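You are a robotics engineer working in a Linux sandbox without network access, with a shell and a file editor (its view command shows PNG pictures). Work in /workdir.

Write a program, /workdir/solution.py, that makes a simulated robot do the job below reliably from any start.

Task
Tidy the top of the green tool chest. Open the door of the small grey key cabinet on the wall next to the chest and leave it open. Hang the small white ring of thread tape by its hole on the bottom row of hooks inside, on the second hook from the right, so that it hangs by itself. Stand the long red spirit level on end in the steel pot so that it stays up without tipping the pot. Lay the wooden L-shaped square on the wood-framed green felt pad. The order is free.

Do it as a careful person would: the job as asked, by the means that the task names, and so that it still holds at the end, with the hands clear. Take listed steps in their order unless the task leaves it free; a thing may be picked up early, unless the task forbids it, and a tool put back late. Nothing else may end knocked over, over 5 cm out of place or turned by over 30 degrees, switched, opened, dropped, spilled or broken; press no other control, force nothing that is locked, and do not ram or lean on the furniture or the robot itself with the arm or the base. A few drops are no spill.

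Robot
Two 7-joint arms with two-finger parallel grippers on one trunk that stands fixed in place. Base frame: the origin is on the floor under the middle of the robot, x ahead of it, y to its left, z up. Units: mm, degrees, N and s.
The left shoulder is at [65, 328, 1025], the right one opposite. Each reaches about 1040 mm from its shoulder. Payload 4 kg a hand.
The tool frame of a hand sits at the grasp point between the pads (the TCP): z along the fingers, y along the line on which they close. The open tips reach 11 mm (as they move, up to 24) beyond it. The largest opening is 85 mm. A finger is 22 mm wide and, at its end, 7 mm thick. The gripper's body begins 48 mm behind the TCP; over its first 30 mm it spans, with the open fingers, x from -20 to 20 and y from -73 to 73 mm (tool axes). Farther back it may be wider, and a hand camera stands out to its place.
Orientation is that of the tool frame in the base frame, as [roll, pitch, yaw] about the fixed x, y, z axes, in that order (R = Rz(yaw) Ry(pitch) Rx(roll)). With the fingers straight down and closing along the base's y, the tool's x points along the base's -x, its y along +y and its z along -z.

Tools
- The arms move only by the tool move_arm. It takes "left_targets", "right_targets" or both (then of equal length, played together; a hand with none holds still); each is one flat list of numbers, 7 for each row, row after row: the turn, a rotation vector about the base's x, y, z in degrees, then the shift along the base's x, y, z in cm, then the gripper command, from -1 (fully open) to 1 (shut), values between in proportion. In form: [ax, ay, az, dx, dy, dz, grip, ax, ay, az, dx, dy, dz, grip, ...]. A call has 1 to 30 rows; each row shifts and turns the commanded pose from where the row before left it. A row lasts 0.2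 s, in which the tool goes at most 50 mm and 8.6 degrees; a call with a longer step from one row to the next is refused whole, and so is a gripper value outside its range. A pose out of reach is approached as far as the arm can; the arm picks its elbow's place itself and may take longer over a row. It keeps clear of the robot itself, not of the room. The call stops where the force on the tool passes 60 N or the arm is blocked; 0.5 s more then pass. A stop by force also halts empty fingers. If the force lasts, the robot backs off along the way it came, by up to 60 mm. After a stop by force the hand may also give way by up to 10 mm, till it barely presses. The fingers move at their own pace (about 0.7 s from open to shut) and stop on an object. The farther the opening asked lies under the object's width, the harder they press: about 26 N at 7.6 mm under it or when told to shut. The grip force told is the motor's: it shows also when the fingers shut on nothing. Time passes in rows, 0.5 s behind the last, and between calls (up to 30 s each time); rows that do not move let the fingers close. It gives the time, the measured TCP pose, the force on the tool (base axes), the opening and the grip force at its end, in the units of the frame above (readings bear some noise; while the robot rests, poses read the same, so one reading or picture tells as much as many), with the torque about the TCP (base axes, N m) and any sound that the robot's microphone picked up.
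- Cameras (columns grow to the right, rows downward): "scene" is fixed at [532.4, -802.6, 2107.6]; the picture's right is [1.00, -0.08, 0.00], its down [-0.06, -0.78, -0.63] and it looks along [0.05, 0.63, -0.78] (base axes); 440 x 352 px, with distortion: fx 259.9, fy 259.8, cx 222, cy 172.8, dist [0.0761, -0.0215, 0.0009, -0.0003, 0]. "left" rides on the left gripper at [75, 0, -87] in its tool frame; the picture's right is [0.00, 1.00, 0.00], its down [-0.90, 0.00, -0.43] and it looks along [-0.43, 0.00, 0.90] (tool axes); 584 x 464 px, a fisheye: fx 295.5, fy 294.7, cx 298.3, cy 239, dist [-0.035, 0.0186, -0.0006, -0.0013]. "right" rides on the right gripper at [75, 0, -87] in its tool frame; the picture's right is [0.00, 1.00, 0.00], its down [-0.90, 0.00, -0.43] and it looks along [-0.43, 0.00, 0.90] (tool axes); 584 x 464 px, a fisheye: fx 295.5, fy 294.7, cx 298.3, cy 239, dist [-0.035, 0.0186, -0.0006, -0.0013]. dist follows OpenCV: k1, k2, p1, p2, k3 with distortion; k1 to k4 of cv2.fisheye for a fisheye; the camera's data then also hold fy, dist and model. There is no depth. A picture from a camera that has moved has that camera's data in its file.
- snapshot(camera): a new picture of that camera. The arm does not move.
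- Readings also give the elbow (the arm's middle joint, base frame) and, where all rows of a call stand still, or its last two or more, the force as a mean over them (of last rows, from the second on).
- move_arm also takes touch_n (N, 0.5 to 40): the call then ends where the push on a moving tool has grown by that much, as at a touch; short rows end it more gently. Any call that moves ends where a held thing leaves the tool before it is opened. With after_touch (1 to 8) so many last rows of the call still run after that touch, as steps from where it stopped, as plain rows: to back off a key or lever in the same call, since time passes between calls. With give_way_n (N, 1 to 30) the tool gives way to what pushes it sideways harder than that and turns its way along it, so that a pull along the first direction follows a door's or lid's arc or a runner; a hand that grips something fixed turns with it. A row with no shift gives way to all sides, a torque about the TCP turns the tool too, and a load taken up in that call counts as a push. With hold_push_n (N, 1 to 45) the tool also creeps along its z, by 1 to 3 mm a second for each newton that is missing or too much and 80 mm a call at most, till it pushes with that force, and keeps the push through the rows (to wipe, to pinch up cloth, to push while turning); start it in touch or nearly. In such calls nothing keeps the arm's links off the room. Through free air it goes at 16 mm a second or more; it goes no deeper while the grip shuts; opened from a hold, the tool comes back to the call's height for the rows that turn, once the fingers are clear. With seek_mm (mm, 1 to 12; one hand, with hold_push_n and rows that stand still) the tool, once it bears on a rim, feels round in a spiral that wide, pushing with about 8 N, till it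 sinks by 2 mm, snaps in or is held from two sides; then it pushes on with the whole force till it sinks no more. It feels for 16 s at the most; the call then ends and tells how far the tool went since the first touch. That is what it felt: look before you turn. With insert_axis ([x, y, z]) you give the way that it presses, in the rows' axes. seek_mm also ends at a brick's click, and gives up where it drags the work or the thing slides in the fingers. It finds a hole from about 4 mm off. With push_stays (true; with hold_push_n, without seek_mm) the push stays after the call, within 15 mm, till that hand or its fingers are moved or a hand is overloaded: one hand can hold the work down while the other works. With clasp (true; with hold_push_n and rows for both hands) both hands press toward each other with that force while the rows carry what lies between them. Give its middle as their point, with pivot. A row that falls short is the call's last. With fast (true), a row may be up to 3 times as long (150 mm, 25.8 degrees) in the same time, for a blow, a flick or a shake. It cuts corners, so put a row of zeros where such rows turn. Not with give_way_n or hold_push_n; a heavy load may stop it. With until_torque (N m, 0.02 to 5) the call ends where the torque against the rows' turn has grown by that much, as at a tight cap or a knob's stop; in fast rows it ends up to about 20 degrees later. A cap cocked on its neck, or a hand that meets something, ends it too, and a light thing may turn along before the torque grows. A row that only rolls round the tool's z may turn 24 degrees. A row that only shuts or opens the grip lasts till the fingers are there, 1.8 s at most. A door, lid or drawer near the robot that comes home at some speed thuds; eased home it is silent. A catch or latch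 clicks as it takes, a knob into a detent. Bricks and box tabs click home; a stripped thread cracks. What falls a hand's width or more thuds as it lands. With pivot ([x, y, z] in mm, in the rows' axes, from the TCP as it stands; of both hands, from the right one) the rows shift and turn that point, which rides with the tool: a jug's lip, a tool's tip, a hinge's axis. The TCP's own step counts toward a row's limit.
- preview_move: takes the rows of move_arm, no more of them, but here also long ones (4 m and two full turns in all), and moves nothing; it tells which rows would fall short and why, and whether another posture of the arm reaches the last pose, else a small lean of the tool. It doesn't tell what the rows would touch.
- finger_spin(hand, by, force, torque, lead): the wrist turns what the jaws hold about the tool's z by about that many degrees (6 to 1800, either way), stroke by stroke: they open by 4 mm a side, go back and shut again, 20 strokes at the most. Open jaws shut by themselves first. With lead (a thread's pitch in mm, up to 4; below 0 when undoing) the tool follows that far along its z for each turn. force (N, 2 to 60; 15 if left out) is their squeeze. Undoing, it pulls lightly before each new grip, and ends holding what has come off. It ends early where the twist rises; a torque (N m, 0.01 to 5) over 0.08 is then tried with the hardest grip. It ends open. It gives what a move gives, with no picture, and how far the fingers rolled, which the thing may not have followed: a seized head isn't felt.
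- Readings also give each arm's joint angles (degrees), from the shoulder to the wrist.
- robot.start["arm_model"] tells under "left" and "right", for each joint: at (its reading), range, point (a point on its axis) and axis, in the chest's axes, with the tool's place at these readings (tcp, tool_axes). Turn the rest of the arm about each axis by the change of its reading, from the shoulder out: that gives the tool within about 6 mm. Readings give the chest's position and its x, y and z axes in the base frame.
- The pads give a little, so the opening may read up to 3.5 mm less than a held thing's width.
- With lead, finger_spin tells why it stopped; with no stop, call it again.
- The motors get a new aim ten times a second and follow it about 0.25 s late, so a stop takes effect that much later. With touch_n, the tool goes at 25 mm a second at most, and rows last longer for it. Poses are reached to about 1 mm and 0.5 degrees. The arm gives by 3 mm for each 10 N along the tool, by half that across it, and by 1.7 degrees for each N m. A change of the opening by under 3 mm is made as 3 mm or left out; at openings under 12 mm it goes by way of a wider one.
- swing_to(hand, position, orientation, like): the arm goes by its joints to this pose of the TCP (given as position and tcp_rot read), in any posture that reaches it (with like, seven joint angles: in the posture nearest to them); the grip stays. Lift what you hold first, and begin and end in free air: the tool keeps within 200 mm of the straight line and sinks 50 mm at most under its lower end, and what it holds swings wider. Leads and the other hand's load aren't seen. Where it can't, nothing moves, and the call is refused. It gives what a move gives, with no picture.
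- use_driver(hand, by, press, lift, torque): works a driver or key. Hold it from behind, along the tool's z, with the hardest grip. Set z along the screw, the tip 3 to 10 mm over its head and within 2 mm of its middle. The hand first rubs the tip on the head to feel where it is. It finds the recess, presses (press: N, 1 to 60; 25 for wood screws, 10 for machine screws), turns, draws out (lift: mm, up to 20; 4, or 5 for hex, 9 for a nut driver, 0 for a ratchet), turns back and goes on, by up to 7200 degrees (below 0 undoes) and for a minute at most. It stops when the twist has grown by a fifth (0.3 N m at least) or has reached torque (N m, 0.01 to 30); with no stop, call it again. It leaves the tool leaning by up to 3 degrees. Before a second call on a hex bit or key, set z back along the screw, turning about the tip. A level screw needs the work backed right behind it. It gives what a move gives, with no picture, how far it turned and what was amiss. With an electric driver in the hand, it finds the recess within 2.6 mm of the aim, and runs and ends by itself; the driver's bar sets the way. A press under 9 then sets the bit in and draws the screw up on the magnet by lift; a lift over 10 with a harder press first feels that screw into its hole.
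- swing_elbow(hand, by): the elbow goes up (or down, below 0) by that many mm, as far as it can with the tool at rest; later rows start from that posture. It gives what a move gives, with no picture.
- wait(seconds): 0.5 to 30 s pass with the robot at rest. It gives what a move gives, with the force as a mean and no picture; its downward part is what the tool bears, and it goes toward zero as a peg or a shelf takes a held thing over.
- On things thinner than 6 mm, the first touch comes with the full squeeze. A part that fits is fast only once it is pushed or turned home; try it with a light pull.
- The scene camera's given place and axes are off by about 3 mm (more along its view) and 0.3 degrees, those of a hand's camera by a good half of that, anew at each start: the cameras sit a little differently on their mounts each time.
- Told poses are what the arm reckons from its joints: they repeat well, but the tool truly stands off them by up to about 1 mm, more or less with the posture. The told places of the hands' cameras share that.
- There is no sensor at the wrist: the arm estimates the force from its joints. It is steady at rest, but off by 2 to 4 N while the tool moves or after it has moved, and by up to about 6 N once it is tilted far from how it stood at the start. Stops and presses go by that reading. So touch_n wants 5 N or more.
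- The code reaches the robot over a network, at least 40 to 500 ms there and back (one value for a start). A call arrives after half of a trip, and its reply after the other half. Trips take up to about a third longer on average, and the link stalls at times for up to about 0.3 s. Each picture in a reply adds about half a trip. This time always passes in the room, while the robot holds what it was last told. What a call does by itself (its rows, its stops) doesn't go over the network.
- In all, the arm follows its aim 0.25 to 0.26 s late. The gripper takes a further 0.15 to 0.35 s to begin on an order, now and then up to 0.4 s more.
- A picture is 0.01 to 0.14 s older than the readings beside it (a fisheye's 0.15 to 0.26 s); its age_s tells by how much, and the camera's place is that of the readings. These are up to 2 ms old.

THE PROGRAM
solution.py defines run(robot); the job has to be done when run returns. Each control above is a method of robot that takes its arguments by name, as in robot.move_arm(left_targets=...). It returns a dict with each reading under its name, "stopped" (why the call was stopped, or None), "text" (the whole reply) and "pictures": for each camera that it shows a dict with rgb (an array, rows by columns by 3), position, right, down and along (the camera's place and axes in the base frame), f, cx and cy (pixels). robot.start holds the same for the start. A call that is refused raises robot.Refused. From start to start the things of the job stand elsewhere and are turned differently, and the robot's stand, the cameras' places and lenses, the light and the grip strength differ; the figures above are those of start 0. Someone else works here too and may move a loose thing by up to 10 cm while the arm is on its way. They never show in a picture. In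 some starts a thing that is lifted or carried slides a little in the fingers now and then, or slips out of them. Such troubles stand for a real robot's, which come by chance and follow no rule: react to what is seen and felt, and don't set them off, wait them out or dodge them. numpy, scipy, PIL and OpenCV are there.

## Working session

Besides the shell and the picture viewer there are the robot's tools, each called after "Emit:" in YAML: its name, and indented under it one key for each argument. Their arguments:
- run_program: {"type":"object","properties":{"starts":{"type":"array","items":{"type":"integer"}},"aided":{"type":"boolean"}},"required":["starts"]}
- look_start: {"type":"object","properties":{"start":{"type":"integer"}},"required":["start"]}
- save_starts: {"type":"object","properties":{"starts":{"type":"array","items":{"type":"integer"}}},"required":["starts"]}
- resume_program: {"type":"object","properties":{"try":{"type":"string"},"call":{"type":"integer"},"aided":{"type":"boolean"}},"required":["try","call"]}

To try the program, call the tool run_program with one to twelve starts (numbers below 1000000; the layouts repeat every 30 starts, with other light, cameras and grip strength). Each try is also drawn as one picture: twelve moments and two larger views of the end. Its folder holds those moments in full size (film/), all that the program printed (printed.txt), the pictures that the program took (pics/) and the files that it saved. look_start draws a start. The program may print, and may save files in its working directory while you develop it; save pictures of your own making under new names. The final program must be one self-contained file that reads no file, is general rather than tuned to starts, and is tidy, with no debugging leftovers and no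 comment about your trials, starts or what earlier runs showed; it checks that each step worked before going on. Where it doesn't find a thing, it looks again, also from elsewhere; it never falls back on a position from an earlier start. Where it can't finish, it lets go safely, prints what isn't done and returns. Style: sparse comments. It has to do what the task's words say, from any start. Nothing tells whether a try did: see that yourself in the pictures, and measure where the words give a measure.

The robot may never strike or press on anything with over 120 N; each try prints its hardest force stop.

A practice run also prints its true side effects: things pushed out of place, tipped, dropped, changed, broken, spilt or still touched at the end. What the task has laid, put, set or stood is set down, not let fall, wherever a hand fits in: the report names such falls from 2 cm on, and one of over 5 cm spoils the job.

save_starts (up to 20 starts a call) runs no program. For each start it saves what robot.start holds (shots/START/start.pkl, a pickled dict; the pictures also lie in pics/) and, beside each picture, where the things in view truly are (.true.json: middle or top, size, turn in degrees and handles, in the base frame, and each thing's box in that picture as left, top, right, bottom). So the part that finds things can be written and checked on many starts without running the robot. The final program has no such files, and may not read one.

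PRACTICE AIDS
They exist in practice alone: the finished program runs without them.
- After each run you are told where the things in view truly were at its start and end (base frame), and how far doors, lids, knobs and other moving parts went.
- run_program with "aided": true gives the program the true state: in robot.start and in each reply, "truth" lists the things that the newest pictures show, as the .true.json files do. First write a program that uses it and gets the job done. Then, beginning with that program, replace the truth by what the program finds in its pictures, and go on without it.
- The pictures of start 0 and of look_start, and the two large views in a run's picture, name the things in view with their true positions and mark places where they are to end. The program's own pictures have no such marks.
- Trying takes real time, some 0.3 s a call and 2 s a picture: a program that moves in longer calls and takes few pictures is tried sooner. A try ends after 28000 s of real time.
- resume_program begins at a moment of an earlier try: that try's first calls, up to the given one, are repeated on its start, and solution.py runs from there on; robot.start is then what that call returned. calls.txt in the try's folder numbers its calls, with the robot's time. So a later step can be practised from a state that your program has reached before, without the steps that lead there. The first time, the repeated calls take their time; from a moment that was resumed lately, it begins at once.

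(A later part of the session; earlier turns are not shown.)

```bash
cd /workdir && wc -l src/*.py dev/*.py && cat dev/build.sh && cat src/0_head.py src/a_kin.py src/b_view.py
```

```text
    28 src/0_head.py
   151 src/a_kin.py
    51 src/b_view.py
   356 src/c_motion.py
   126 src/d_shapes.py
   202 src/e_sight.py
   228 src/f_scene.py
   177 src/g_handling.py
   253 src/h_job.py
     1 dev/arm0.py
    59 dev/common.py
    16 dev/e1.py
    29 dev/e2.py
    32 dev/e3.py
    24 dev/e4.py
    25 dev/e5.py
    25 dev/e6.py
    33 dev/e7.py
    98 dev/explore_lib.py
    70 dev/mock.py
    10 dev/mont.py
     8 dev/t1.py
     7 dev/t10.py
    22 dev/t11.py
    10 dev/t12.py
    40 dev/t13.py
    20 dev/t14.py
     7 dev/t15.py
    17 dev/t16.py
    16 dev/t17.py
    15 dev/t18.py
    13 dev/t2.py
    18 dev/t3.py
    32 dev/t4.py
    21 dev/t5.py
    17 dev/t6.py
    26 dev/t7.py
    19 dev/t8.py
    20 dev/t9.py
    24 dev/tri.py
  2346 total
#!/bin/bash
# build.sh [extra files]: src + extras -> solution.py
cd /workdir; cat src/*.py "$@" > solution.py; python3 -c "import solution" && wc -l solution.py
from collections import namedtuple
from itertools import product

import cv2
import numpy as np
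from scipy import ndimage
from scipy.optimize import least_squares
from scipy.sparse.csgraph import dijkstra
from scipy.spatial.distance import cdist
from scipy.spatial.transform import Rotation

UP = np.array([0.0, 0.0, 1.0])
OPEN = 85.0
MAT = 960.0
POT_FLOOR = 4.0
FAR = 60.0
GRACE = 4.0
TRAVEL_COST = 0.08
CARRY_COST = 0.12
CAMERA = np.array([75.0, 0.0, -87.0])
CAMERA_PITCH = 25.5

# Balls along the arm: the two joints they lie between, the share of the way, and the radius with a margin.
LINKS = np.array([(1, 3, 0.2, 64), (1, 3, 0.4, 62), (1, 3, 0.6, 62), (1, 3, 0.8, 64), (1, 3, 1, 72), (3, 5, 0.25, 62),
                  (3, 5, 0.5, 56), (3, 5, 0.75, 56), (3, 5, 1, 62), (5, 6, 0.35, 54), (5, 6, 0.7, 50)])
# The robot's own beam, mast and head, in the trunk's frame.
TRUNK = [((-140, 160), (-450, 450), (-1025, -280)), ((-105, -15), (-45, 45), (-300, 500)),
         ((-110, 75), (-105, 105), (455, 600))]


def unit(v):
    v = np.asarray(v, float)
    return v / np.linalg.norm(v, axis=-1, keepdims=True)


def turn(axis, degrees):
    return Rotation.from_rotvec(unit(axis) * np.radians(degrees)).as_matrix()


def pose(R=np.eye(3), p=(0, 0, 0)):
    T = np.eye(4)
    T[:3, :3], T[:3, 3] = R, p
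    return T


def flat_pose(x, y, z, yaw):
    return pose(turn(UP, yaw), (x, y, z))


def inv(T):
    return pose(T[:3, :3].T, -T[:3, :3].T @ T[:3, 3])


def apply(T, points):
    return np.asarray(points, float) @ T[:3, :3].T + T[:3, 3]


def shifted(T, by):
    return pose(T[:3, :3], T[:3, 3] + by)


def tool_axes(z, x):
    z = unit(z)
    x = unit(x - np.dot(x, z) * z)
    return np.column_stack([x, np.cross(z, x), z])


def gap(A, B):
    """Shift (mm) and rotation vector (degrees) that lead from pose A to pose B."""
    return B[:3, 3] - A[:3, 3], Rotation.from_matrix(B[:3, :3] @ A[:3, :3].T).as_rotvec(degrees=True)


def close(A, B, mm, degrees=180):
    shift, rotation = gap(A, B)
    return np.linalg.norm(shift) <= mm and np.linalg.norm(rotation) <= degrees


def between(A, B, mm, degrees):
    d, r = gap(A, B)
    n = max(1, int(np.ceil(max(np.linalg.norm(d) / mm, np.linalg.norm(r) / degrees))))
    return [pose(Rotation.from_rotvec(r * k / n, degrees=True).as_matrix() @ A[:3, :3], A[:3, 3] + d * k / n)
            for k in range(1, n + 1)]


def spin(axis, angles):
    K = np.cross(np.eye(3), axis)
    a = np.radians(angles)[:, None, None]
    return np.eye(3) + np.sin(a) * K + (1 - np.cos(a)) * (K @ K)


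def zyz(R, sign):
    b = sign * np.arccos(np.clip(R[:, 2, 2], -1, 1))
    a = np.arctan2(sign * R[:, 1, 2], sign * R[:, 0, 2])
    c = np.arctan2(sign * R[:, 2, 1], -sign * R[:, 2, 0])
    return np.degrees(np.column_stack([a, b, c]))


class Kinematics:
    """One arm as a chain of screw axes, taken back to its upright zero posture."""

    def __init__(self, model, chest):
        T = np.eye(4)
        points, axes = [], []
        for p, a, q in zip(apply(chest, model["point"]), unit(model["axis"]) @ chest[:3, :3].T, model["at"]):
            points.append(apply(T, p))
            axes.append(T[:3, :3] @ a)
            R = turn(a, -q)
            T = T @ pose(R, p - R @ p)
        self.points, self.axes = np.array(points), np.array(axes)
        tool = Rotation.from_matrix(np.array(model["tool_axes"]).T).as_matrix()
        self.tool = T @ chest @ pose(tool, model["tcp"])
        self.low, self.high = np.array(model["range"]).T
        self.signs = np.sign(self.axes.sum(1))
        self.shoulder = np.r_[self.points[0, :2], self.points[1, 2]]
        self.upper = self.points[3, 2] - self.points[1, 2]
        self.fore = self.points[5, 2] - self.points[3, 2]
        self.hand = self.tool[2, 3] - self.points[5, 2]

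    def chain(self, q):
        """Joint points, joint axes, tool axes and TCP for a batch of postures."""
        q = np.atleast_2d(q)
        R = np.tile(np.eye(3), (len(q), 1, 1))
        p = np.tile(self.points[0], (len(q), 1))
        P, A = [], []
        for i, link in enumerate(np.diff(np.vstack([self.points, self.tool[:3, 3]]), axis=0)):
            P.append(p)
            A.append(R @ self.axes[i])
            R = R @ spin(self.axes[i], q[:, i])
            p = p + R @ link
        return np.stack(P, 1), np.stack(A, 1), R @ self.tool[:3, :3], p

    def forward(self, q):
        _, _, R, p = self.chain(q)
        return pose(R[0], p[0])

    def margin(self, q):
        return np.minimum(q - self.low, self.high - q).min(-1)

    def reaches(self, T):
        return np.linalg.norm(T[:3, 3] - self.hand * T[:3, 2] - self.shoulder) < self.upper + self.fore - 3

    def track(self, q, T, rounds=4):
        """The postures next to q that reach T (one pose or one each), and how far they miss it."""
        q = np.array(np.atleast_2d(q), float)
        for k in range(rounds + 1):
            P, A, R, p = self.chain(q)
            D = T[..., :3, :3] @ R.transpose(0, 2, 1)
            r = np.column_stack([D[:, 2, 1] - D[:, 1, 2], D[:, 0, 2] - D[:, 2, 0], D[:, 1, 0] - D[:, 0, 1]]) / 2
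            e = np.hstack([(T[..., :3, 3] - p) / 300, r])
            if k < rounds:
                J = np.concatenate([np.cross(A, p[:, None] - P) / 300, A], 2)
                step = J @ np.linalg.solve(J.transpose(0, 2, 1) @ J + 2e-4 * np.eye(6), e[:, :, None])
                q += np.clip(np.degrees(step[:, :, 0]), -15, 15)
        return q, np.linalg.norm(e, axis=1) * 300

    def postures(self, T, count=36):
        """Postures that reach T, all round the elbow's circle and on every branch."""
        wrist = T[:3, 3] - self.hand * T[:3, 2] - self.shoulder
        d = np.linalg.norm(wrist)
        bend = (d * d - self.upper ** 2 - self.fore ** 2) / (2 * self.upper * self.fore)
        if abs(bend) >= 1:
            return np.zeros((0, 7))
        w = wrist / d
        u = unit(UP - w[2] * w)
        swivel = np.linspace(-np.pi, np.pi, count, endpoint=False)[:, None]
        out = np.cos(swivel) * u + np.sin(swivel) * np.cross(w, u)
        c = (self.upper ** 2 + d * d - self.fore ** 2) / (2 * self.upper * d)
        s = np.sqrt(1 - c * c)
        z, x = c * w + s * out, s * w - c * out
        upper = np.stack([x, np.cross(z, x), z], 2)
        elbow = np.degrees(np.arccos(bend))
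        rest = (upper @ turn([0, 1, 0], elbow)).transpose(0, 2, 1) @ T[:3, :3] @ self.tool[:3, :3].T
        q = np.vstack([np.column_stack([zyz(upper, a), np.full(count, elbow), zyz(rest, b)])
                       for a in (1, -1) for b in (1, -1)]) * self.signs
        q = q[self.margin(q) > 0]
        if len(q):
            q, miss = self.track(q, T)
            q = q[(miss < 0.5) & (self.margin(q) > 0)]
        return q


def ramp(values, low, high):
    return np.clip((values - low) / (high - low), 0, 1)


class View:
    """A picture with its camera, and the parts of the robot that stood in its way."""

    def __init__(self, picture, blockers=()):
        self.blockers = list(blockers)
        axes = Rotation.from_matrix(np.column_stack([picture["right"], picture["down"], picture["along"]]))
        self.pose = pose(axes.as_matrix(), picture["position"])
        self.eye = self.pose[:3, 3]
        self.focal = np.array([picture["f"], picture.get("fy", picture["f"])])
        self.centre = np.array([picture["cx"], picture["cy"]])
        self.dist = np.array(picture.get("dist", np.zeros(5)), float)
        self.fisheye = picture.get("model") == "fisheye"
        rgb = cv2.GaussianBlur(np.asarray(picture["rgb"], np.float32), None, 0.7)
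        lit = rgb[rgb.min(2) > 20]
        self.rgb = rgb / np.median(lit / lit.mean(1, keepdims=True), 0)
        r, g, b = np.moveaxis(self.rgb, 2, 0)
        self.channels = {"light": (g + b) / 2, "dark": -(g + b) / 2, "red": r - g, "green": 2 * (g - r)}

    def project(self, points):
        x, y, z = np.moveaxis((np.asarray(points, float) - self.eye) @ self.pose[:3, :3], -1, 0)
        d = self.dist
        if self.fisheye:
            r = np.hypot(x, y) + 1e-9
            t = np.arctan2(r, z)
            t2 = t * t
            s = t * (1 + t2 * (d[0] + t2 * (d[1] + t2 * (d[2] + t2 * d[3])))) / r
            return np.stack([x * s, y * s], -1) * self.focal + self.centre
        x, y = x / np.maximum(z, 1), y / np.maximum(z, 1)
        r2 = x * x + y * y
        s = 1 + r2 * (d[0] + r2 * (d[1] + r2 * d[4]))
        u = x * s + 2 * d[2] * x * y + d[3] * (r2 + 2 * x * x)
        v = y * s + d[2] * (r2 + 2 * y * y) + 2 * d[3] * x * y
        return np.stack([u, v], -1) * self.focal + self.centre

    def sees(self, points, solids=()):
        uv = self.project(points)
        seen = unit(points - self.eye) @ self.pose[:3, 2] > (0.54 if self.fisheye else 0.62)
        seen &= (uv > 3).all(-1) & (uv < np.array(self.rgb.shape[1::-1]) - 4).all(-1)
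        for solid in self.blockers + list(solids):
            seen[seen] = ~solid.blocks(self.eye, points[seen], 1.5)
        return seen


def sample(image, uv):
    return ndimage.map_coordinates(image, [uv[..., 1], uv[..., 0]], order=1, mode="nearest")
```

```bash
cd /workdir && cat src/c_motion.py
```

```text
class Trouble(Exception):
    pass


class Solid:
    """A box in some frame or, with a radius and no extent in x and y, a cylinder along its z."""

    def __init__(self, frame, x, y, z, radius=0.0):
        low, high = np.array([x, y, z], float).T
        self.local = inv(frame @ pose(p=(low + high) / 2))
        self.half, self.radius = (high - low) / 2, radius

    def distance(self, points):
        x, y, z = np.abs(self.local[:3, :3] @ points.reshape(-1, 3).T + self.local[:3, 3:]) - self.half[:, None]
        flat = signed_length(x, y) - self.radius
        return signed_length(flat, z).reshape(points.shape[:-1])

    def blocks(self, eye, points, grow=0.0):
        """Which of the points it hides from the eye."""
        e = apply(self.local, eye)
        d = apply(self.local, points) - e + 1e-7
        half = self.half + [self.radius, self.radius, 0] + grow
        a, b = (-half - e) / d, (half - e) / d
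        enter, leave = np.minimum(a, b).max(-1), np.maximum(a, b).min(-1)
        if self.radius:
            square = d[..., 0] ** 2 + d[..., 1] ** 2
            middle = -(d[..., :2] @ e[:2]) / square
            span = np.sqrt(np.maximum(middle ** 2 - (e[:2] @ e[:2] - half[0] ** 2) / square, 0))
            enter, leave = np.maximum(enter, middle - span), np.minimum(leave, middle + span)
        return np.maximum(enter, 0) < np.minimum(leave, 1)


def signed_length(a, b):
    return np.sqrt(np.maximum(a, 0) ** 2 + np.maximum(b, 0) ** 2) + np.minimum(np.maximum(a, b), 0)


def spare(centres, radii, solids, balls=None):
    """The least free space round each row of balls, up to FAR."""
    least = np.full(len(centres), FAR)
    if not centres.size:
        return least
    low, high = centres.min((0, 1)), centres.max((0, 1))
    middle, extent = (low + high) / 2, np.linalg.norm(high - low) / 2 + radii.max() + FAR
    for solid in solids:
        if solid.distance(middle) < extent:
            least = np.minimum(least, (solid.distance(centres) - radii).min(1))
    if balls is not None:
        for *point, radius in balls[np.linalg.norm(balls[:, :3] - middle, axis=1) - balls[:, 3] < extent]:
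            least = np.minimum(least, (np.linalg.norm(centres - point, axis=2) - radii).min(1) - radius)
    return least


def finger_reach(width):
    return np.sqrt(57.15 ** 2 - (width / 2 - 5.4) ** 2) - 32.5


def finger_balls(width):
    tip = finger_reach(width)
    return np.array([(x, side * (width / 2 + 4), tip - back, 6.5)
                     for side in (1, -1) for x in (-5.5, 5.5) for back in (5.5, 17, 29)])


def gripper_balls(width):
    linkage = [(width / 2 + 13, finger_reach(width) - 50, 19), (50, -66, 25), (17, -68, 24), (45, -90, 24)]
    return np.array([(0, side * y, z, r) for side in (1, -1) for y, z, r in linkage]
                    + [(-38, 0, -100, 29), (55, 27, -148, 27), (55, -27, -148, 27), (0, 0, -108, 42), (0, 0, -145, 47),
                       (80, 0, -100, 25), (48, 0, -112, 22)])


def link_balls(joints):
    first, second, share, radii = LINKS.T
    share = share[:, None]
    return joints[:, first.astype(int)] * (1 - share) + joints[:, second.astype(int)] * share, radii


def carried(balls, R, p):
    return p[:, None] + balls[:, :3] @ R.transpose(0, 2, 1), balls[:, 3]


class Space:
    """What one arm has to keep clear of. Fingers and load may touch the solids named in `touch`."""

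    def __init__(self, kin, solids, other=None, width=OPEN, load=None, touch=()):
        self.kin, self.other = kin, other
        self.solids = [s for group in solids.values() for s in group]
        self.untouched = [s for name, group in solids.items() if name not in touch for s in group]
        self.column = Solid(pose(p=kin.shoulder), (0, 0), (0, 0), (-300, 45), 60)
        self.body = gripper_balls(width)
        self.tips = finger_balls(width) if load is None else np.vstack([finger_balls(width), load])

    def hand(self, R, p):
        return np.minimum(spare(*carried(self.body, R, p), self.solids + [self.column], self.other),
                          spare(*carried(self.tips, R, p), self.untouched + [self.column], self.other))

    def links(self, joints, R, p):
        centres, radii = link_balls(joints)
        least = spare(centres, radii, self.solids, self.other)
        outer, sizes = carried(np.vstack([self.body[-7:], self.tips[::3]]), R, p)
        for k in (0, 2, 4):
            least = np.minimum(least, (np.linalg.norm(outer - centres[:, k:k + 1], axis=2) - sizes).min(1) - radii[k])
        return least

    def __call__(self, q):
        joints, _, R, p = self.kin.chain(q)
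        return np.minimum(self.hand(R, p), self.links(joints, R, p))


class Stroke:
    """Straight tool moves from `first` through legs of (pose, space), with a cost of its own."""

    def __init__(self, arm, first, legs, cost=0.0, **notes):
        self.arm, self.first, self.legs, self.cost = arm, first, legs, cost
        self.__dict__.update(notes)

    def steps(self):
        poses = [self.first]
        for k, (T, space) in enumerate(self.legs):
            poses = poses[-1:] + between(poses[-1], T, 25, 6)
            yield np.array(poses[k > 0:]), space

    def rehearse(self, q=None):
        """Costs, first and last postures of the ways in which the arm can do this, best first."""
        kin = self.arm.kin
        nothing = np.zeros(0), np.zeros((0, 7)), np.zeros((0, 7))
        if not all(kin.reaches(T) for T in [self.first] + [T for T, _ in self.legs]):
            return nothing
        steps = list(self.steps())
        hand, grace = FAR, 0 if q is None else GRACE
        for Ts, space in steps:
            hand = min(hand, space.hand(Ts[:, :3, :3], Ts[:, :3, 3]).min())
            if hand < -grace:
                return nothing
        q = first = kin.postures(self.first) if q is None else np.atleast_2d(q)
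        worst = np.zeros(len(q))
        for Ts, space in steps:
            for T in Ts:
                if not len(q):
                    return nothing
                before = q
                q, miss = kin.track(q, T, 3)
                joints, _, R, p = kin.chain(q)
                room, margin, pace = space.links(joints, R, p), kin.margin(q), np.abs(q - before).max(1)
                worst = np.maximum(worst, np.maximum(40 - room, 0) + 1.5 * np.maximum(20 - margin, 0)
                                   + 1.5 * np.maximum(28 - q[:, 3], 0) + np.maximum(pace - 12, 0))
                good = (miss < 1.5) & (room > -grace) & (margin > 5 - grace) & (pace < 30)
                q, first, worst = q[good], first[good], worst[good]
        order = np.argsort(worst)
        return worst[order] + self.cost + 1.5 * max(15 - hand, 0), first[order], q[order]

    def check(self):
        """The poses of the stroke, provided that the arm can make it from where it stands."""
        lead_in = Stroke(self.arm, self.arm.tcp, [(self.first, self.legs[0][1])] + self.legs)
        if not len(lead_in.rehearse(self.arm.q)[0]):
            raise Trouble(f"the {self.arm.name} arm has no room for its next move")
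        return [self.first] + [T for T, _ in self.legs]


Plan = namedtuple("Plan", "cost stroke firsts last")


def best_strokes(strokes, start=None, weight=TRAVEL_COST):
    """The cheapest Plan, counting the way from `start` or from where the arm is; None if no stroke can be made."""
    best = None
    for stroke in sorted(strokes, key=lambda s: s.cost):
        if best and stroke.cost + 8 > best.cost:
            break
        costs, first, last = stroke.rehearse()
        costs = costs + weight * np.linalg.norm(first - (stroke.arm.q if start is None else start), axis=1)
        order = np.argsort(costs)
        if len(order) and (not best or costs[order[0]] < best.cost):
            order = order[costs[order] < costs[order[0]] + 8][:6]
            best = Plan(costs[order[0]], stroke, first[order], last[order[0]])
    return best


def route(space, start, goals, shunned, rng):
    """Postures that lead from start to one of the goals, by a lazily checked road map."""
    kin = space.kin
    ends = np.vstack([start, goals])
    tight = space(ends) - 1

    def free(q, margin):
        away = np.abs(q[:, None] - ends).max(2)
        shun = np.abs(q[:, None] - shunned).max(2).min(1, initial=np.inf) < np.minimum(20, away.min(1))
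        return (space(q) > np.minimum(margin, (tight + 0.6 * away).min(1))) & ~shun

    for count, spread, margin in ((0, 0, 35), (250, 22, 30), (400, 35, 20), (700, 50, 10)):
        share = rng.uniform(-0.4, 1.4, (count, 1)).clip(0, 1)
        q = start + share * (goals[rng.integers(len(goals), size=count)] - start)
        q = q + rng.normal(size=(count, 7)) * rng.uniform(0.3, 1.5, (count, 1)) * spread
        q = np.clip(q, kin.low + [8, 8, 8, 15, 8, 8, 8], kin.high - 8)
        q = np.vstack([ends, q[free(q, margin + 10)]]) if count else ends
        tcp = kin.chain(q)[3]
        weights = cdist(q, q) + 0.15 * cdist(tcp, tcp) + 15
        checked = set()
        for _ in range(count + len(goals)):
            lengths, before = dijkstra(weights, indices=0, return_predecessors=True)
            path = [1 + int(np.argmin(lengths[1:len(ends)]))]
            if lengths[path[0]] > 1e5:
                break
            while path[0]:
                path.insert(0, before[path[0]])
            for a, b in zip(path, path[1:]):
                if (a, b) not in checked:
                    checked.add((a, b))
                    if not free(np.linspace(q[a], q[b], int(np.abs(q[a] - q[b]).sum() / 5) + 2), margin).all():
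                        weights[a, b] = weights[b, a] = 1e6
                        break
            else:
                return [piece for a, b in zip(q[path], q[path[1:]])
                        for piece in np.linspace(a, b, int(np.abs(a - b).max() / 55) + 2)[1:]]
    return None


class Arm:
    def __init__(self, name, kin):
        self.name, self.kin = name, kin
        self.width = OPEN
        self.load = None
        self.settled = False
        self.lens_error = np.zeros(3)

    def read(self, reply):
        self.q = np.array(reply[self.name + "_joint angles"], float)
        self.tcp = pose(Rotation.from_euler("xyz", reply[self.name + "_tcp_rot"], degrees=True).as_matrix(),
                        reply[self.name + "_position"])
        self.opening = reply[self.name + "_opening"]
        if self.load:
            self.load.pose = self.tcp @ self.load.grip

    def balls(self, q=None, loaded=True):
        joints, _, R, p = self.kin.chain(self.q if q is None else q)
        hand = np.vstack([gripper_balls(self.opening), finger_balls(self.opening)[::3]])
        if loaded and self.load:
            hand = np.vstack([hand, self.load.balls_at(self.load.grip)])
        return np.vstack([np.column_stack([c[0], r]) for c, r in (link_balls(joints), carried(hand, R, p))])


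class Mover:
    """Moves the arms among the solids known so far. An arm that isn't `settled` makes way for the other."""

    def __init__(self, robot):
        self.robot = robot
        start = robot.start
        trunk = pose(np.array(start["chest axes"], float).T, start["chest position"])
        self.arms = [Arm(name, Kinematics(start["arm_model"][name], trunk)) for name in ("left", "right")]
        self.solids = {"trunk": [Solid(trunk, *box) for box in TRUNK]}
        self.work_zones = []
        self.rng = np.random.default_rng(0)
        self.read(start)

    def read(self, reply):
        for arm in self.arms:
            arm.read(reply)
        return reply["stopped"]

    def other(self, arm):
        return self.arms[self.arms[0] is arm]

    def space(self, arm, width, load=None, touch=(), **changed):
        other = self.other(arm)
        solids = {**self.solids, **changed,
                  "other shoulder": [Solid(pose(p=other.kin.shoulder), (0, 0), (0, 0), (-300, 60), 65)]}
        return Space(arm.kin, solids, other.balls() if other.settled or other.load else None, width, load, touch)

    def present_space(self, arm, **changed):
        return self.space(arm, arm.opening, arm.load.balls_at(arm.load.grip) if arm.load else None, **changed)

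    def rows(self, arm, rows, **options):
        command = float(np.clip(1 - 2 * arm.width / OPEN, -1, 1))
        flat = [float(v) for shift, rotation in rows for v in (*rotation, *(np.asarray(shift) / 10), command)]
        return self.read(self.robot.move_arm(**{arm.name + "_targets": flat}, **options))

    def grip(self, arm, width):
        if arm.width != width:
            arm.width = width
            self.rows(arm, [(np.zeros(3), np.zeros(3))] * 3)

    def follow(self, arm, *targets, mm=25, degrees=5, **options):
        """Straight moves through the targets; tells why the arm stopped early, if it did."""
        poses = [arm.tcp]
        for T in targets:
            poses += between(poses[-1], T, mm, degrees)
        rows = [gap(a, b) for a, b in zip(poses, poses[1:])]
        for k in range(0, len(rows), 30):
            stopped = self.rows(arm, rows[k:k + 30], **options)
            if stopped:
                return stopped
        return None

    def move(self, arm, *targets, **options):
        stopped = self.follow(arm, *targets, **options)
        if stopped or not close(arm.tcp, targets[-1], 8):
            raise Trouble(f"the {arm.name} arm did not get where it was sent ({stopped or 'short'})")

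    def swing(self, arm, q, depth=0):
        """A move by the joints, in halves where the robot refuses it whole."""
        T = arm.kin.forward(q)
        try:
            stopped = self.read(self.robot.swing_to(
                hand=arm.name, position=T[:3, 3].tolist(), like=q.tolist(),
                orientation=Rotation.from_matrix(T[:3, :3]).as_euler("xyz", degrees=True).tolist()))
        except self.robot.Refused:
            return depth < 2 and self.swing(arm, (arm.q + q) / 2, depth + 1) and self.swing(arm, q, depth + 1)
        if stopped:
            raise Trouble(f"the {arm.name} arm was stopped on its way ({stopped})")
        return True

    def drive(self, arm, goals):
        """Brings the arm to one of the postures, by a new route whenever it strays or is refused."""
        shunned = np.zeros((0, 7))
        for _ in range(6):
            space = self.present_space(arm)
            space.other = self.other(arm).balls()
            path = route(space, arm.q, goals, shunned, self.rng)
            if path is None:
                break
            for q in path:
                if not self.swing(arm, q):
                    shunned = np.vstack([shunned, (arm.q + 2 * q) / 3])
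                    break
                if q is path[-1]:
                    return
                if np.abs(arm.q - q).max() > 12:
                    break
        raise Trouble(f"the {arm.name} arm found no way")

    def park(self, arm, keep_off=()):
        """Takes an arm out of the work zones and off the given postures of the other arm."""
        other = self.other(arm)
        balls = np.vstack([other.balls(q) for q in (other.q, *keep_off)])
        for zones in (self.work_zones, []):
            space = self.present_space(arm, zones=zones)
            space.other = balls
            if space(arm.q)[0] > 25:
                break
            side = np.sign(arm.kin.shoulder[1])
            rests = [pose(turn(UP, yaw) @ turn([0, 1, 0], 180), (x, side * y, z))
                     for x, y in ((330, 400), (250, 520), (120, 600), (-50, 620)) for z in (980, 1150)
                     for yaw in range(0, 360, 60)]
            found = best_strokes([Stroke(arm, T, [(T, space)]) for T in rests])
            if found:
                self.drive(arm, found.firsts)
                break
        arm.settled = True

    def travel(self, plan):
        arm = plan.stroke.arm
        other = self.other(arm)
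        if not (other.settled or other.load):
            self.park(other, (plan.firsts[0], plan.last))
        arm.settled = False
        self.drive(arm, plan.firsts)
        return arm
```

```bash
cd /workdir && cat src/d_shapes.py src/e_sight.py
```

```text
# How an edge looks: a step down to the outside, a step either way, a bright line, a line of either shade.
STEP, SEAM, RIDGE, WIRE = range(4)


def circle(radius, count, centre=(0, 0)):
    a = np.linspace(0, 2 * np.pi, count, endpoint=False)
    return np.column_stack([np.cos(a), np.sin(a)]) * radius + centre


def rectangle(x, y):
    return np.array([(x[0], y[0]), (x[1], y[0]), (x[1], y[1]), (x[0], y[1])], float)


def edge(p, q, face, other_face, out, kind, spacing):
    """Samples of a straight edge: place, direction, the normals of its two faces, its outward side, its kind."""
    p, q = np.array(p, float), np.array(q, float)
    n = max(1, round(np.linalg.norm(q - p) / spacing))
    return [np.array([p + (q - p) * (k + 0.5) / n, unit(q - p), face, other_face, out, (kind, 0, 0)]) for k in range(n)]


def sides(outline):
    outline = np.array(outline, float)
    ahead = np.roll(outline, -1, 0)
    normals = np.cross(np.pad(unit(ahead - outline), ((0, 0), (0, 1))), UP)
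    return zip(outline, ahead, normals, np.roll(normals, 1, 0))


def prism(outline, low, high, spacing=6, kind=STEP):
    rows = []
    for p, q, side, before in sides(outline):
        rows += edge((*p, high), (*q, high), UP, side, side + UP, kind, spacing)
        rows += edge((*p, low), (*q, low), -UP, side, side - UP, kind, spacing)
        rows += edge((*p, low), (*p, high), before, side, before + side, kind, spacing)
    return rows


def mark(outline, z, up=1, spacing=6, kind=STEP):
    """The outline of a darker patch on a face."""
    return [row for p, q, side, _ in sides(outline)
            for row in edge((*p, z), (*q, z), up * UP, 0 * UP, -side, kind, spacing)]


class Shape:
    """The edges of a body as they show in one colour channel, and the boxes that fill it."""

    def __init__(self, edges, boxes, channel="light", contrast=12):
        self.edges, self.boxes, self.channel, self.contrast = np.array(edges), boxes, channel, contrast

    def solids(self, T):
        return [Solid(T, *box) for box in self.boxes]

    def showing(self, T, view, solids):
        """Places, directions, outward sides and kinds of the edges that stand out in the view."""
        points, vectors = apply(T, self.edges[:, 0]), self.edges[:, 1:5] @ T[:3, :3].T
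        facing = (vectors[:, 1:3] * unit(view.eye - points)[:, None]).sum(2) > 0.02
        keep = facing[:, 0] != facing[:, 1]
        keep[keep] = view.sees(points[keep], solids)
        for solid in self.solids(T):
            keep[keep] = ~solid.blocks(view.eye, points[keep], -0.8)
        return points[keep], vectors[keep, 0], vectors[keep, 3], self.edges[keep, 5, 0].astype(int)


def rail_edges(z):
    """A rail at this height with its row of wire hooks."""
    front = np.array([-1.0, 0, 0])
    rows = [row for side in (1, -1)
            for row in edge((68.5, -20, z + 10 * side), (68.5, -278, z + 10 * side), front, 0 * front, side * UP, SEAM, 8)]
    for y in HOOKS:
        wire = [(x, y, z + dz) for x, dz in HOOK_WIRE]
        for p, q in zip(wire, wire[1:]):
            rows += edge(p, q, front, 0 * front, (0, 1, 0), WIRE, 1.5)
    return rows


def finger_edges(side):
    """The light strip along an open finger, and the far edges of its pad."""
    x, y = np.eye(3)[:2] * [[1], [side]]
    inner, outer, pad = side * 43.9, side * 49.05, side * 42.5
    lines = [((11, inner, -25), (11, inner, 10), -y, STEP, 1.5), ((11, outer, -25), (11, outer, 3), y, STEP, 1.5),
             ((11, inner + side, -26.5), (11, outer - side, -26.5), -UP, STEP, 0.6),
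             ((8, pad, 11), (-8, pad, 11), UP, SEAM, 1.5), ((-10.9, pad, 8), (-10.9, pad, -23), -x, SEAM, 1.5)]
    return [row for p, q, out, kind, spacing in lines for row in edge(p, q, x, 0 * x, out, kind, spacing)]


FINGERS = Shape(finger_edges(1) + finger_edges(-1), [], contrast=6)
TAPE = Shape(prism(circle(27, 48), -8, 8, 4) + mark(circle(12, 28), 8) + mark(circle(12, 28), -8, -1),
             [((0, 0), (0, 0), (-8, 8), 27)])
SQUARE = Shape(prism([(-60, -60), (60, -60), (60, -30), (-30, -30), (-30, 60), (-60, 60)], -9, 9, 4),
               [((-60, 60), (-60, -30), (-9, 9)), ((-60, -30), (-60, 60), (-9, 9))])
PAD = Shape(prism(rectangle((-90, 90), (-65, 65)), -9, 9, 8) + mark(rectangle((-81.5, 81.5), (-56.5, 56.5)), 9, 1, 8),
            [((-90, 90), (-65, 65), (-9, 9))])
POT = Shape(mark(circle(33.7, 60), 65, kind=RIDGE), [((0, 0), (0, 0), (-65, 65), 35)], contrast=6)
# The level's x runs along it, its y toward the notch of its middle vial, its z through its thickness.
LEVEL = Shape(prism([(-217, -26), (217, -26), (217, 26), (25, 26), (25, 0), (-25, 0), (-25, 26), (-217, 26)], -11, 11, 5),
              [((-225, -25), (-26, 26), (-11, 11)), ((25, 225), (-26, 26), (-11, 11)), ((-25, 25), (-26, 0), (-11, 11))],
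              "red", 10)
# The chest's origin is the middle of its mat; its y points out of its drawer side.
CHEST = Shape([row for row in prism(rectangle((-341, 341), (-229, 229)), -150, 10, 15) if row[0, 2] > -150]
              + prism(rectangle((-334, 334), (-222, 222))[::-1], 0, 10, 15),
              [((-341, 341), (-229, 229), (-900, 0)), ((-341, 341), (-229, -222), (0, 10)), ((-341, 341), (222, 229), (0, 10)),
               ((-341, -334), (-229, 229), (0, 10)), ((334, 341), (-229, 229), (0, 10))], "green", 8)
# The key cabinet's origin is the middle of its hinge; its x points into the wall, its y to the left.
RAILS = (-83, 27, 138)
HOOKS = -44.4 - 52.3 * np.arange(5)
HOOK_WIRE = [(64, -2), (64, -11), (61.5, -17), (56, -19.5), (49.5, -18), (43.5, -12)]
TARGET_HOOK = 3
KNOB = np.array([-25, -252.5, -36])
KNOB_BOX = ((-34, 0), (-272, -233), (-55, -17))
LOCK_BOX = ((-14, 0), (-265, -240), (68, 96))
LEAF_BOX = ((0, 16), (-295.5, 0), (-176, 179.3))
CASE_BOX = ((19, 80), (-298, 2), (-178, 181))
CASE_WALLS = [((19, 80), (-12, 1), (-180, 180)), ((19, 80), (-299, -286), (-180, 180)),
              ((19, 80), (-299, 1), (-180, -167)), ((19, 80), (-299, 1), (167, 180))]
LEAF = Shape(prism(rectangle(*LEAF_BOX[:2]), *LEAF_BOX[2], 8, SEAM), [LEAF_BOX], contrast=5)
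SHUT_CABINET = Shape([row for box in (LEAF_BOX, CASE_BOX) for row in prism(rectangle(*box[:2]), *box[2], 8) if row[0, 0] < 79],
                     [LEAF_BOX, CASE_BOX], "dark", 5)
HOOK_RAILS = Shape([row for z in RAILS for row in rail_edges(z)], CASE_WALLS, contrast=5)
# What stands round the chest, in its frame: three walls, the floor with its bins, lockers, the first aid cabinet.
SURROUNDINGS = [((471, 900), (-700, 2500), (-960, 2000)), ((-3000, 900), (-700, -241), (-960, 2000)),
                ((-3000, 900), (1340, 1800), (-960, 2000)), ((-3000, 900), (-700, 2500), (-1400, -320)),
                ((-2500, -497), (-300, 250), (-960, 850)), ((327, 471), (697, 1064), (278, 762)),
                ((286, 340), (718, 775), (420, 630))]
CHEST_HANDLES = [((-341, 341), (0, 262), (-900, -15)), ((-402, 0), (-200, 200), (-200, -15))]
CABINET_FROM_CHEST = (391, 559, 520)


class Fit(namedtuple("Fit", "pose share count")):
    """A pose, the share of the edge samples in view that were found at it, and their number."""

    @property
    def merit(self):
        return self.share * self.count


def find_edges(shape, T, view, solids, span):
    """For each edge sample in view: its place, its normal in the picture, and how far off along that it shows."""
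    points, along, out, kinds = shape.showing(T, view, solids)
    if not len(points):
        return points, np.zeros((0, 2)), np.zeros(0), np.zeros(0, bool)
    uv = view.project(points)
    along = unit(view.project(points + 0.2 * along) - uv + 1e-9)
    normals = along[:, ::-1] * [1, -1]
    normals *= np.where(((view.project(points + 0.2 * out) - uv) * normals).sum(1) < 0, -1, 1)[:, None]
    scale = view.focal[0] / np.linalg.norm(points - view.eye, axis=1)
    reach = np.maximum(span * scale, 2.5)
    offsets = np.arange(-np.ceil(reach.max()), np.ceil(reach.max()) + 0.1, 0.5)
    lines = uv[:, None] + offsets[:, None] * normals[:, None]

    def profile(shift):
        at = lines + (np.reshape(shift, (-1, 1)) * normals)[:, None]
        return sum(sample(view.channels[shape.channel], at + s * along[:, None]) for s in (-1.2, 1.2)) / 2

    wide = np.where(kinds < RIDGE, 1.3, np.maximum(2.2, 2.5 * scale))
    inner, outer = profile(-wide), profile(wide)
    step, ridge = inner - outer, profile(0) - (inner + outer) / 2
    response = np.choose(kinds[:, None], [step, np.abs(step), ridge - np.abs(step) / 3, np.abs(ridge)])
    peaks = (response == ndimage.maximum_filter1d(response, 3)) & (np.abs(offsets) < reach[:, None])
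    best = np.argmax(peaks * response * np.exp(-(offsets / reach[:, None]) ** 2), 1).clip(1, len(offsets) - 2)
    a, b, c = (response[np.arange(len(best)), best + k] for k in (-1, 0, 1))
    found = offsets[best] + np.clip(0.25 * (c - a) / np.maximum(2 * b - a - c, 1e-6), -0.5, 0.5)
    return points, normals, found, (b > shape.contrast) & (b >= np.maximum(a, c))


def fit(shape, T, views, freedom, solids=(), axes=np.eye(3), spans=(12, 8, 5, 3, 2)):
    """Lays the shape's edges on those in the pictures.

    `freedom` tells how far it may plausibly shift along and turn about the axes.
    """
    first, freedom, change = T, np.array(freedom, float), np.zeros(6)
    share = count = 0
    for span in spans:
        slopes, errors, clear, slack = [], [], [], []
        for view in views:
            points, normals, found, strong = find_edges(shape, T, view, solids, span)
            moves = [np.broadcast_to(a, points.shape) for a in axes.T]
            moves += [np.cross(a, points - T[:3, 3]) * np.pi / 180 for a in axes.T]
            shifts = view.project(points + 0.1 * np.array(moves)) - view.project(points)
            slopes.append(10 * (shifts * normals).sum(2).T * freedom)
            errors.append(found)
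            clear.append(strong)
            slack.append(0.6 + 0.3 * span * view.focal[0] / np.linalg.norm(points - view.eye, axis=1))
        slopes, errors, clear, slack = (np.concatenate(v) for v in (slopes, errors, clear, slack))
        if clear.sum() < 8:
            return Fit(first, 0.0, 0)
        step = np.zeros(6)
        for widen in (4, 2, 1, 1):
            weights = clear / (1 + ((errors - slopes @ step) / (widen * slack)) ** 2) ** 2 / 4
            step = np.linalg.solve(slopes.T * weights @ slopes + np.eye(6), slopes.T * weights @ errors - change)
        change += step
        shift, rotation = (change * freedom).reshape(2, 3) @ axes.T
        T = pose(Rotation.from_rotvec(rotation, degrees=True).as_matrix() @ first[:3, :3], first[:3, 3] + shift)
        count = int((clear & (np.abs(errors - slopes @ step) < 1.3 * slack)).sum())
        share = count / len(errors)
    return Fit(T, share, count)


def grid_points(frame, x, y, z, cell):
    gx, gy = np.meshgrid(np.arange(*x, cell), np.arange(*y, cell))
    return apply(frame, np.stack([gx, gy, np.full(gx.shape, z)], -1))


def plan_view(views, points, solids, likeness):
    """How much each point of a plane looks like something, with colours told relative to the darker ground."""
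    total, count = np.zeros(points.shape[:2]), np.zeros(points.shape[:2])
    for view in views:
        seen = view.sees(points, solids)
        if seen.sum() > 50:
            uv = view.project(points)
            rgb = np.array([sample(view.rgb[..., k], uv) for k in range(3)])
            total += seen * likeness(*rgb / (np.percentile(rgb[1, seen], 35) + 1))
            count += seen
    return total / np.maximum(count, 1)


def best_matches(image, stamp, yaws, cell, keep):
    """The best (x, y, yaw) for a stamp of weighted points, in mm from the image's corner."""
    size = int(np.linalg.norm(stamp[:, :2], axis=1).max() / cell) + 3
    scores = []
    for yaw in yaws:
        kernel = np.zeros((2 * size + 1, 2 * size + 1), np.float32)
        u, v = np.round(stamp[:, :2] @ turn(UP, yaw)[:2, :2].T / cell + size).astype(int).T
        np.add.at(kernel, (v, u), stamp[:, 2])
        scores.append(cv2.filter2D(image.astype(np.float32), -1, cv2.GaussianBlur(kernel, None, 0.7),
                                   borderType=cv2.BORDER_CONSTANT))
    best, which = np.max(scores, 0), np.argmax(scores, 0)
    v, u = np.nonzero(best == ndimage.maximum_filter(best, 9))
    order = np.argsort(-best[v, u])[:keep]
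    return [(u[k] * cell, v[k] * cell, yaws[which[v[k], u[k]]]) for k in order]


def top_stamp(shape, R, reach):
    """A stamp for the edges of the face that is uppermost when the shape is turned by R, and that face's height."""
    points, _, a, b, out = np.moveaxis(shape.edges[:, :5] @ R.T, 1, 0)
    height = points[:, 2].max()
    top = (points[:, 2] > height - 0.1) & (np.maximum(a[:, 2], b[:, 2]) > 0.9)
    points, out, line = points[top, :2], reach * unit(out[top, :2]), shape.edges[top, 5, 0] >= RIDGE
    stamp = np.vstack([np.column_stack([points - out, np.where(line, -0.5, 1)]), np.column_stack([points, line]),
                       np.column_stack([points + out, np.where(line, -0.5, -1)])])
    return stamp / [1, 1, top.sum()], height


def bright(r, g, b):
    return ramp(g, 1.5, 3.2)


def white(r, g, b):
    return bright(r, g, b) * ramp((r - b) / (r + b + 0.1), 0.11, 0.06)


def wood(r, g, b):
    return bright(r, g, b) * ramp((r - b) / (r + b + 0.3), 0.03, 0.07) * (1 - red(r, g, b))


def red(r, g, b):
    return ramp((r - g) / (r + g + 0.3), 0.17, 0.3)


def steel_line(r, g, b):
    return ramp(ndimage.white_tophat(b, 4) / (b + 0.3), 0.08, 0.25)


def green_or_lit(r, g, b):
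    return ramp((g - r) / (r + g + 0.25), 0.03, 0.15) + 0.2 * ramp(g, 0.45, 1.0)


def hand_solids(tcp, width):
    """The parts of a gripper that its own camera sees."""
    tip, half = finger_reach(width), width / 2
    boxes = [((-12, 12), (half - 0.5, half + 9), (tip - 40, tip + 1)), ((-15, 15), (half - 2, half + 30), (tip - 62, tip - 35))]
    boxes += [((-20, 20), (y - 11, y + 11), (z - 11, z + 9))
              for y, z in np.linspace((half + 6, tip - 46), (14, -80), 5)]
    return [Solid(tcp, x, sorted(side * np.array(y)), z) for x, y, z in boxes for side in (1, -1)] \
        + [Solid(tcp, (-36, 36), (-45, 45), (-140, -72)), Solid(tcp, (-20, 20), (-22, 22), (-80, -54))]


def ball_solids(balls):
    return [Solid(pose(p=ball[:3]), (0, 0), (0, 0), (-0.8 * ball[3], 0.8 * ball[3]), 0.85 * ball[3]) for ball in balls]


def find_chest(views):
    """The pose of the chest's top, by its green rim round a dark mat, and whether it is beyond doubt."""
    corner = pose(p=(-300, -1500, MAT))
    image = plan_view(views, grid_points(corner, (0, 1900), (0, 3000), 6, 10), (), green_or_lit)
    rim = np.array([row[0] for row in mark(rectangle((-338, 338), (-226, 226)), 1, 1, 10)])
    inside = grid_points(np.eye(4), (-310, 311), (-200, 201), -1, 20).reshape(-1, 3)
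    stamp = np.vstack([rim / [1, 1, len(rim)], inside / [1, 1, len(inside) / 2]])
    found = []
    for x, y, yaw in best_matches(image, stamp, np.arange(0, 180, 3), 10, 6):
        T = corner @ flat_pose(x, y, 0, yaw)
        if T[:2, 1] @ T[:2, 3] > 0:
            T = T @ flat_pose(0, 0, 0, 180)
        fits = [fit(CHEST, T, [view], (30, 30, 0, 0, 0, 5), spans=(25, 15, 10, 6, 4)) for view in views]
        found.append((sum(f.merit for f in fits), max(fits, key=lambda f: f.merit).pose))
    merit, best = max(found, key=lambda f: f[0])
    rival = max([m for m, T in found if not close(T, best, 60, 10)], default=0)
    return best, merit > max(110, 1.5 * rival)


def find_on_chest(thing, chest, views, solids):
    """The best fit of a thing that lies anywhere on the chest's mat."""
    best = Fit(None, 0.0, 0)
    for R in thing.rests:
        stamp, height = top_stamp(thing.shape, R, 4)
        points = grid_points(chest, (-380, 380), (-270, 270), 2 * height, 2.5)
        image = plan_view(views, points, solids, thing.likeness)
        for x, y, yaw in best_matches(image, stamp, thing.yaws, 2.5, 5):
            T = chest @ flat_pose(x - 380, y - 270, height, yaw) @ pose(R)
            found = fit(thing.shape, T, views, (20, 20, 1, 0, 0, 10 * (len(thing.yaws) > 1)), solids)
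            best = max(best, found, key=lambda f: f.merit)
    return best


def find_clutter(chest, views, solids):
    """Low boxes round whatever else lies on the mat."""
    points = grid_points(chest, (-320, 320), (-208, 208), 15, 4)
    image = plan_view(views, points, solids, bright)
    for solid in solids:
        image[solid.distance(points) < 16] = 0
    mask = cv2.morphologyEx((image > 0.5).astype(np.uint8), cv2.MORPH_OPEN, np.ones((3, 3), np.uint8))
    boxes = []
    for contour in cv2.findContours(mask, cv2.RETR_EXTERNAL, cv2.CHAIN_APPROX_SIMPLE)[0]:
        (x, y), (w, h), yaw = cv2.minAreaRect(contour)
        if cv2.contourArea(contour) > 25:
            boxes.append(Solid(chest @ flat_pose(4 * x - 320, 4 * y - 208, 0, yaw),
                               (-2 * w - 4, 2 * w + 4), (-2 * h - 4, 2 * h + 4), (0, 32)))
    return boxes
```

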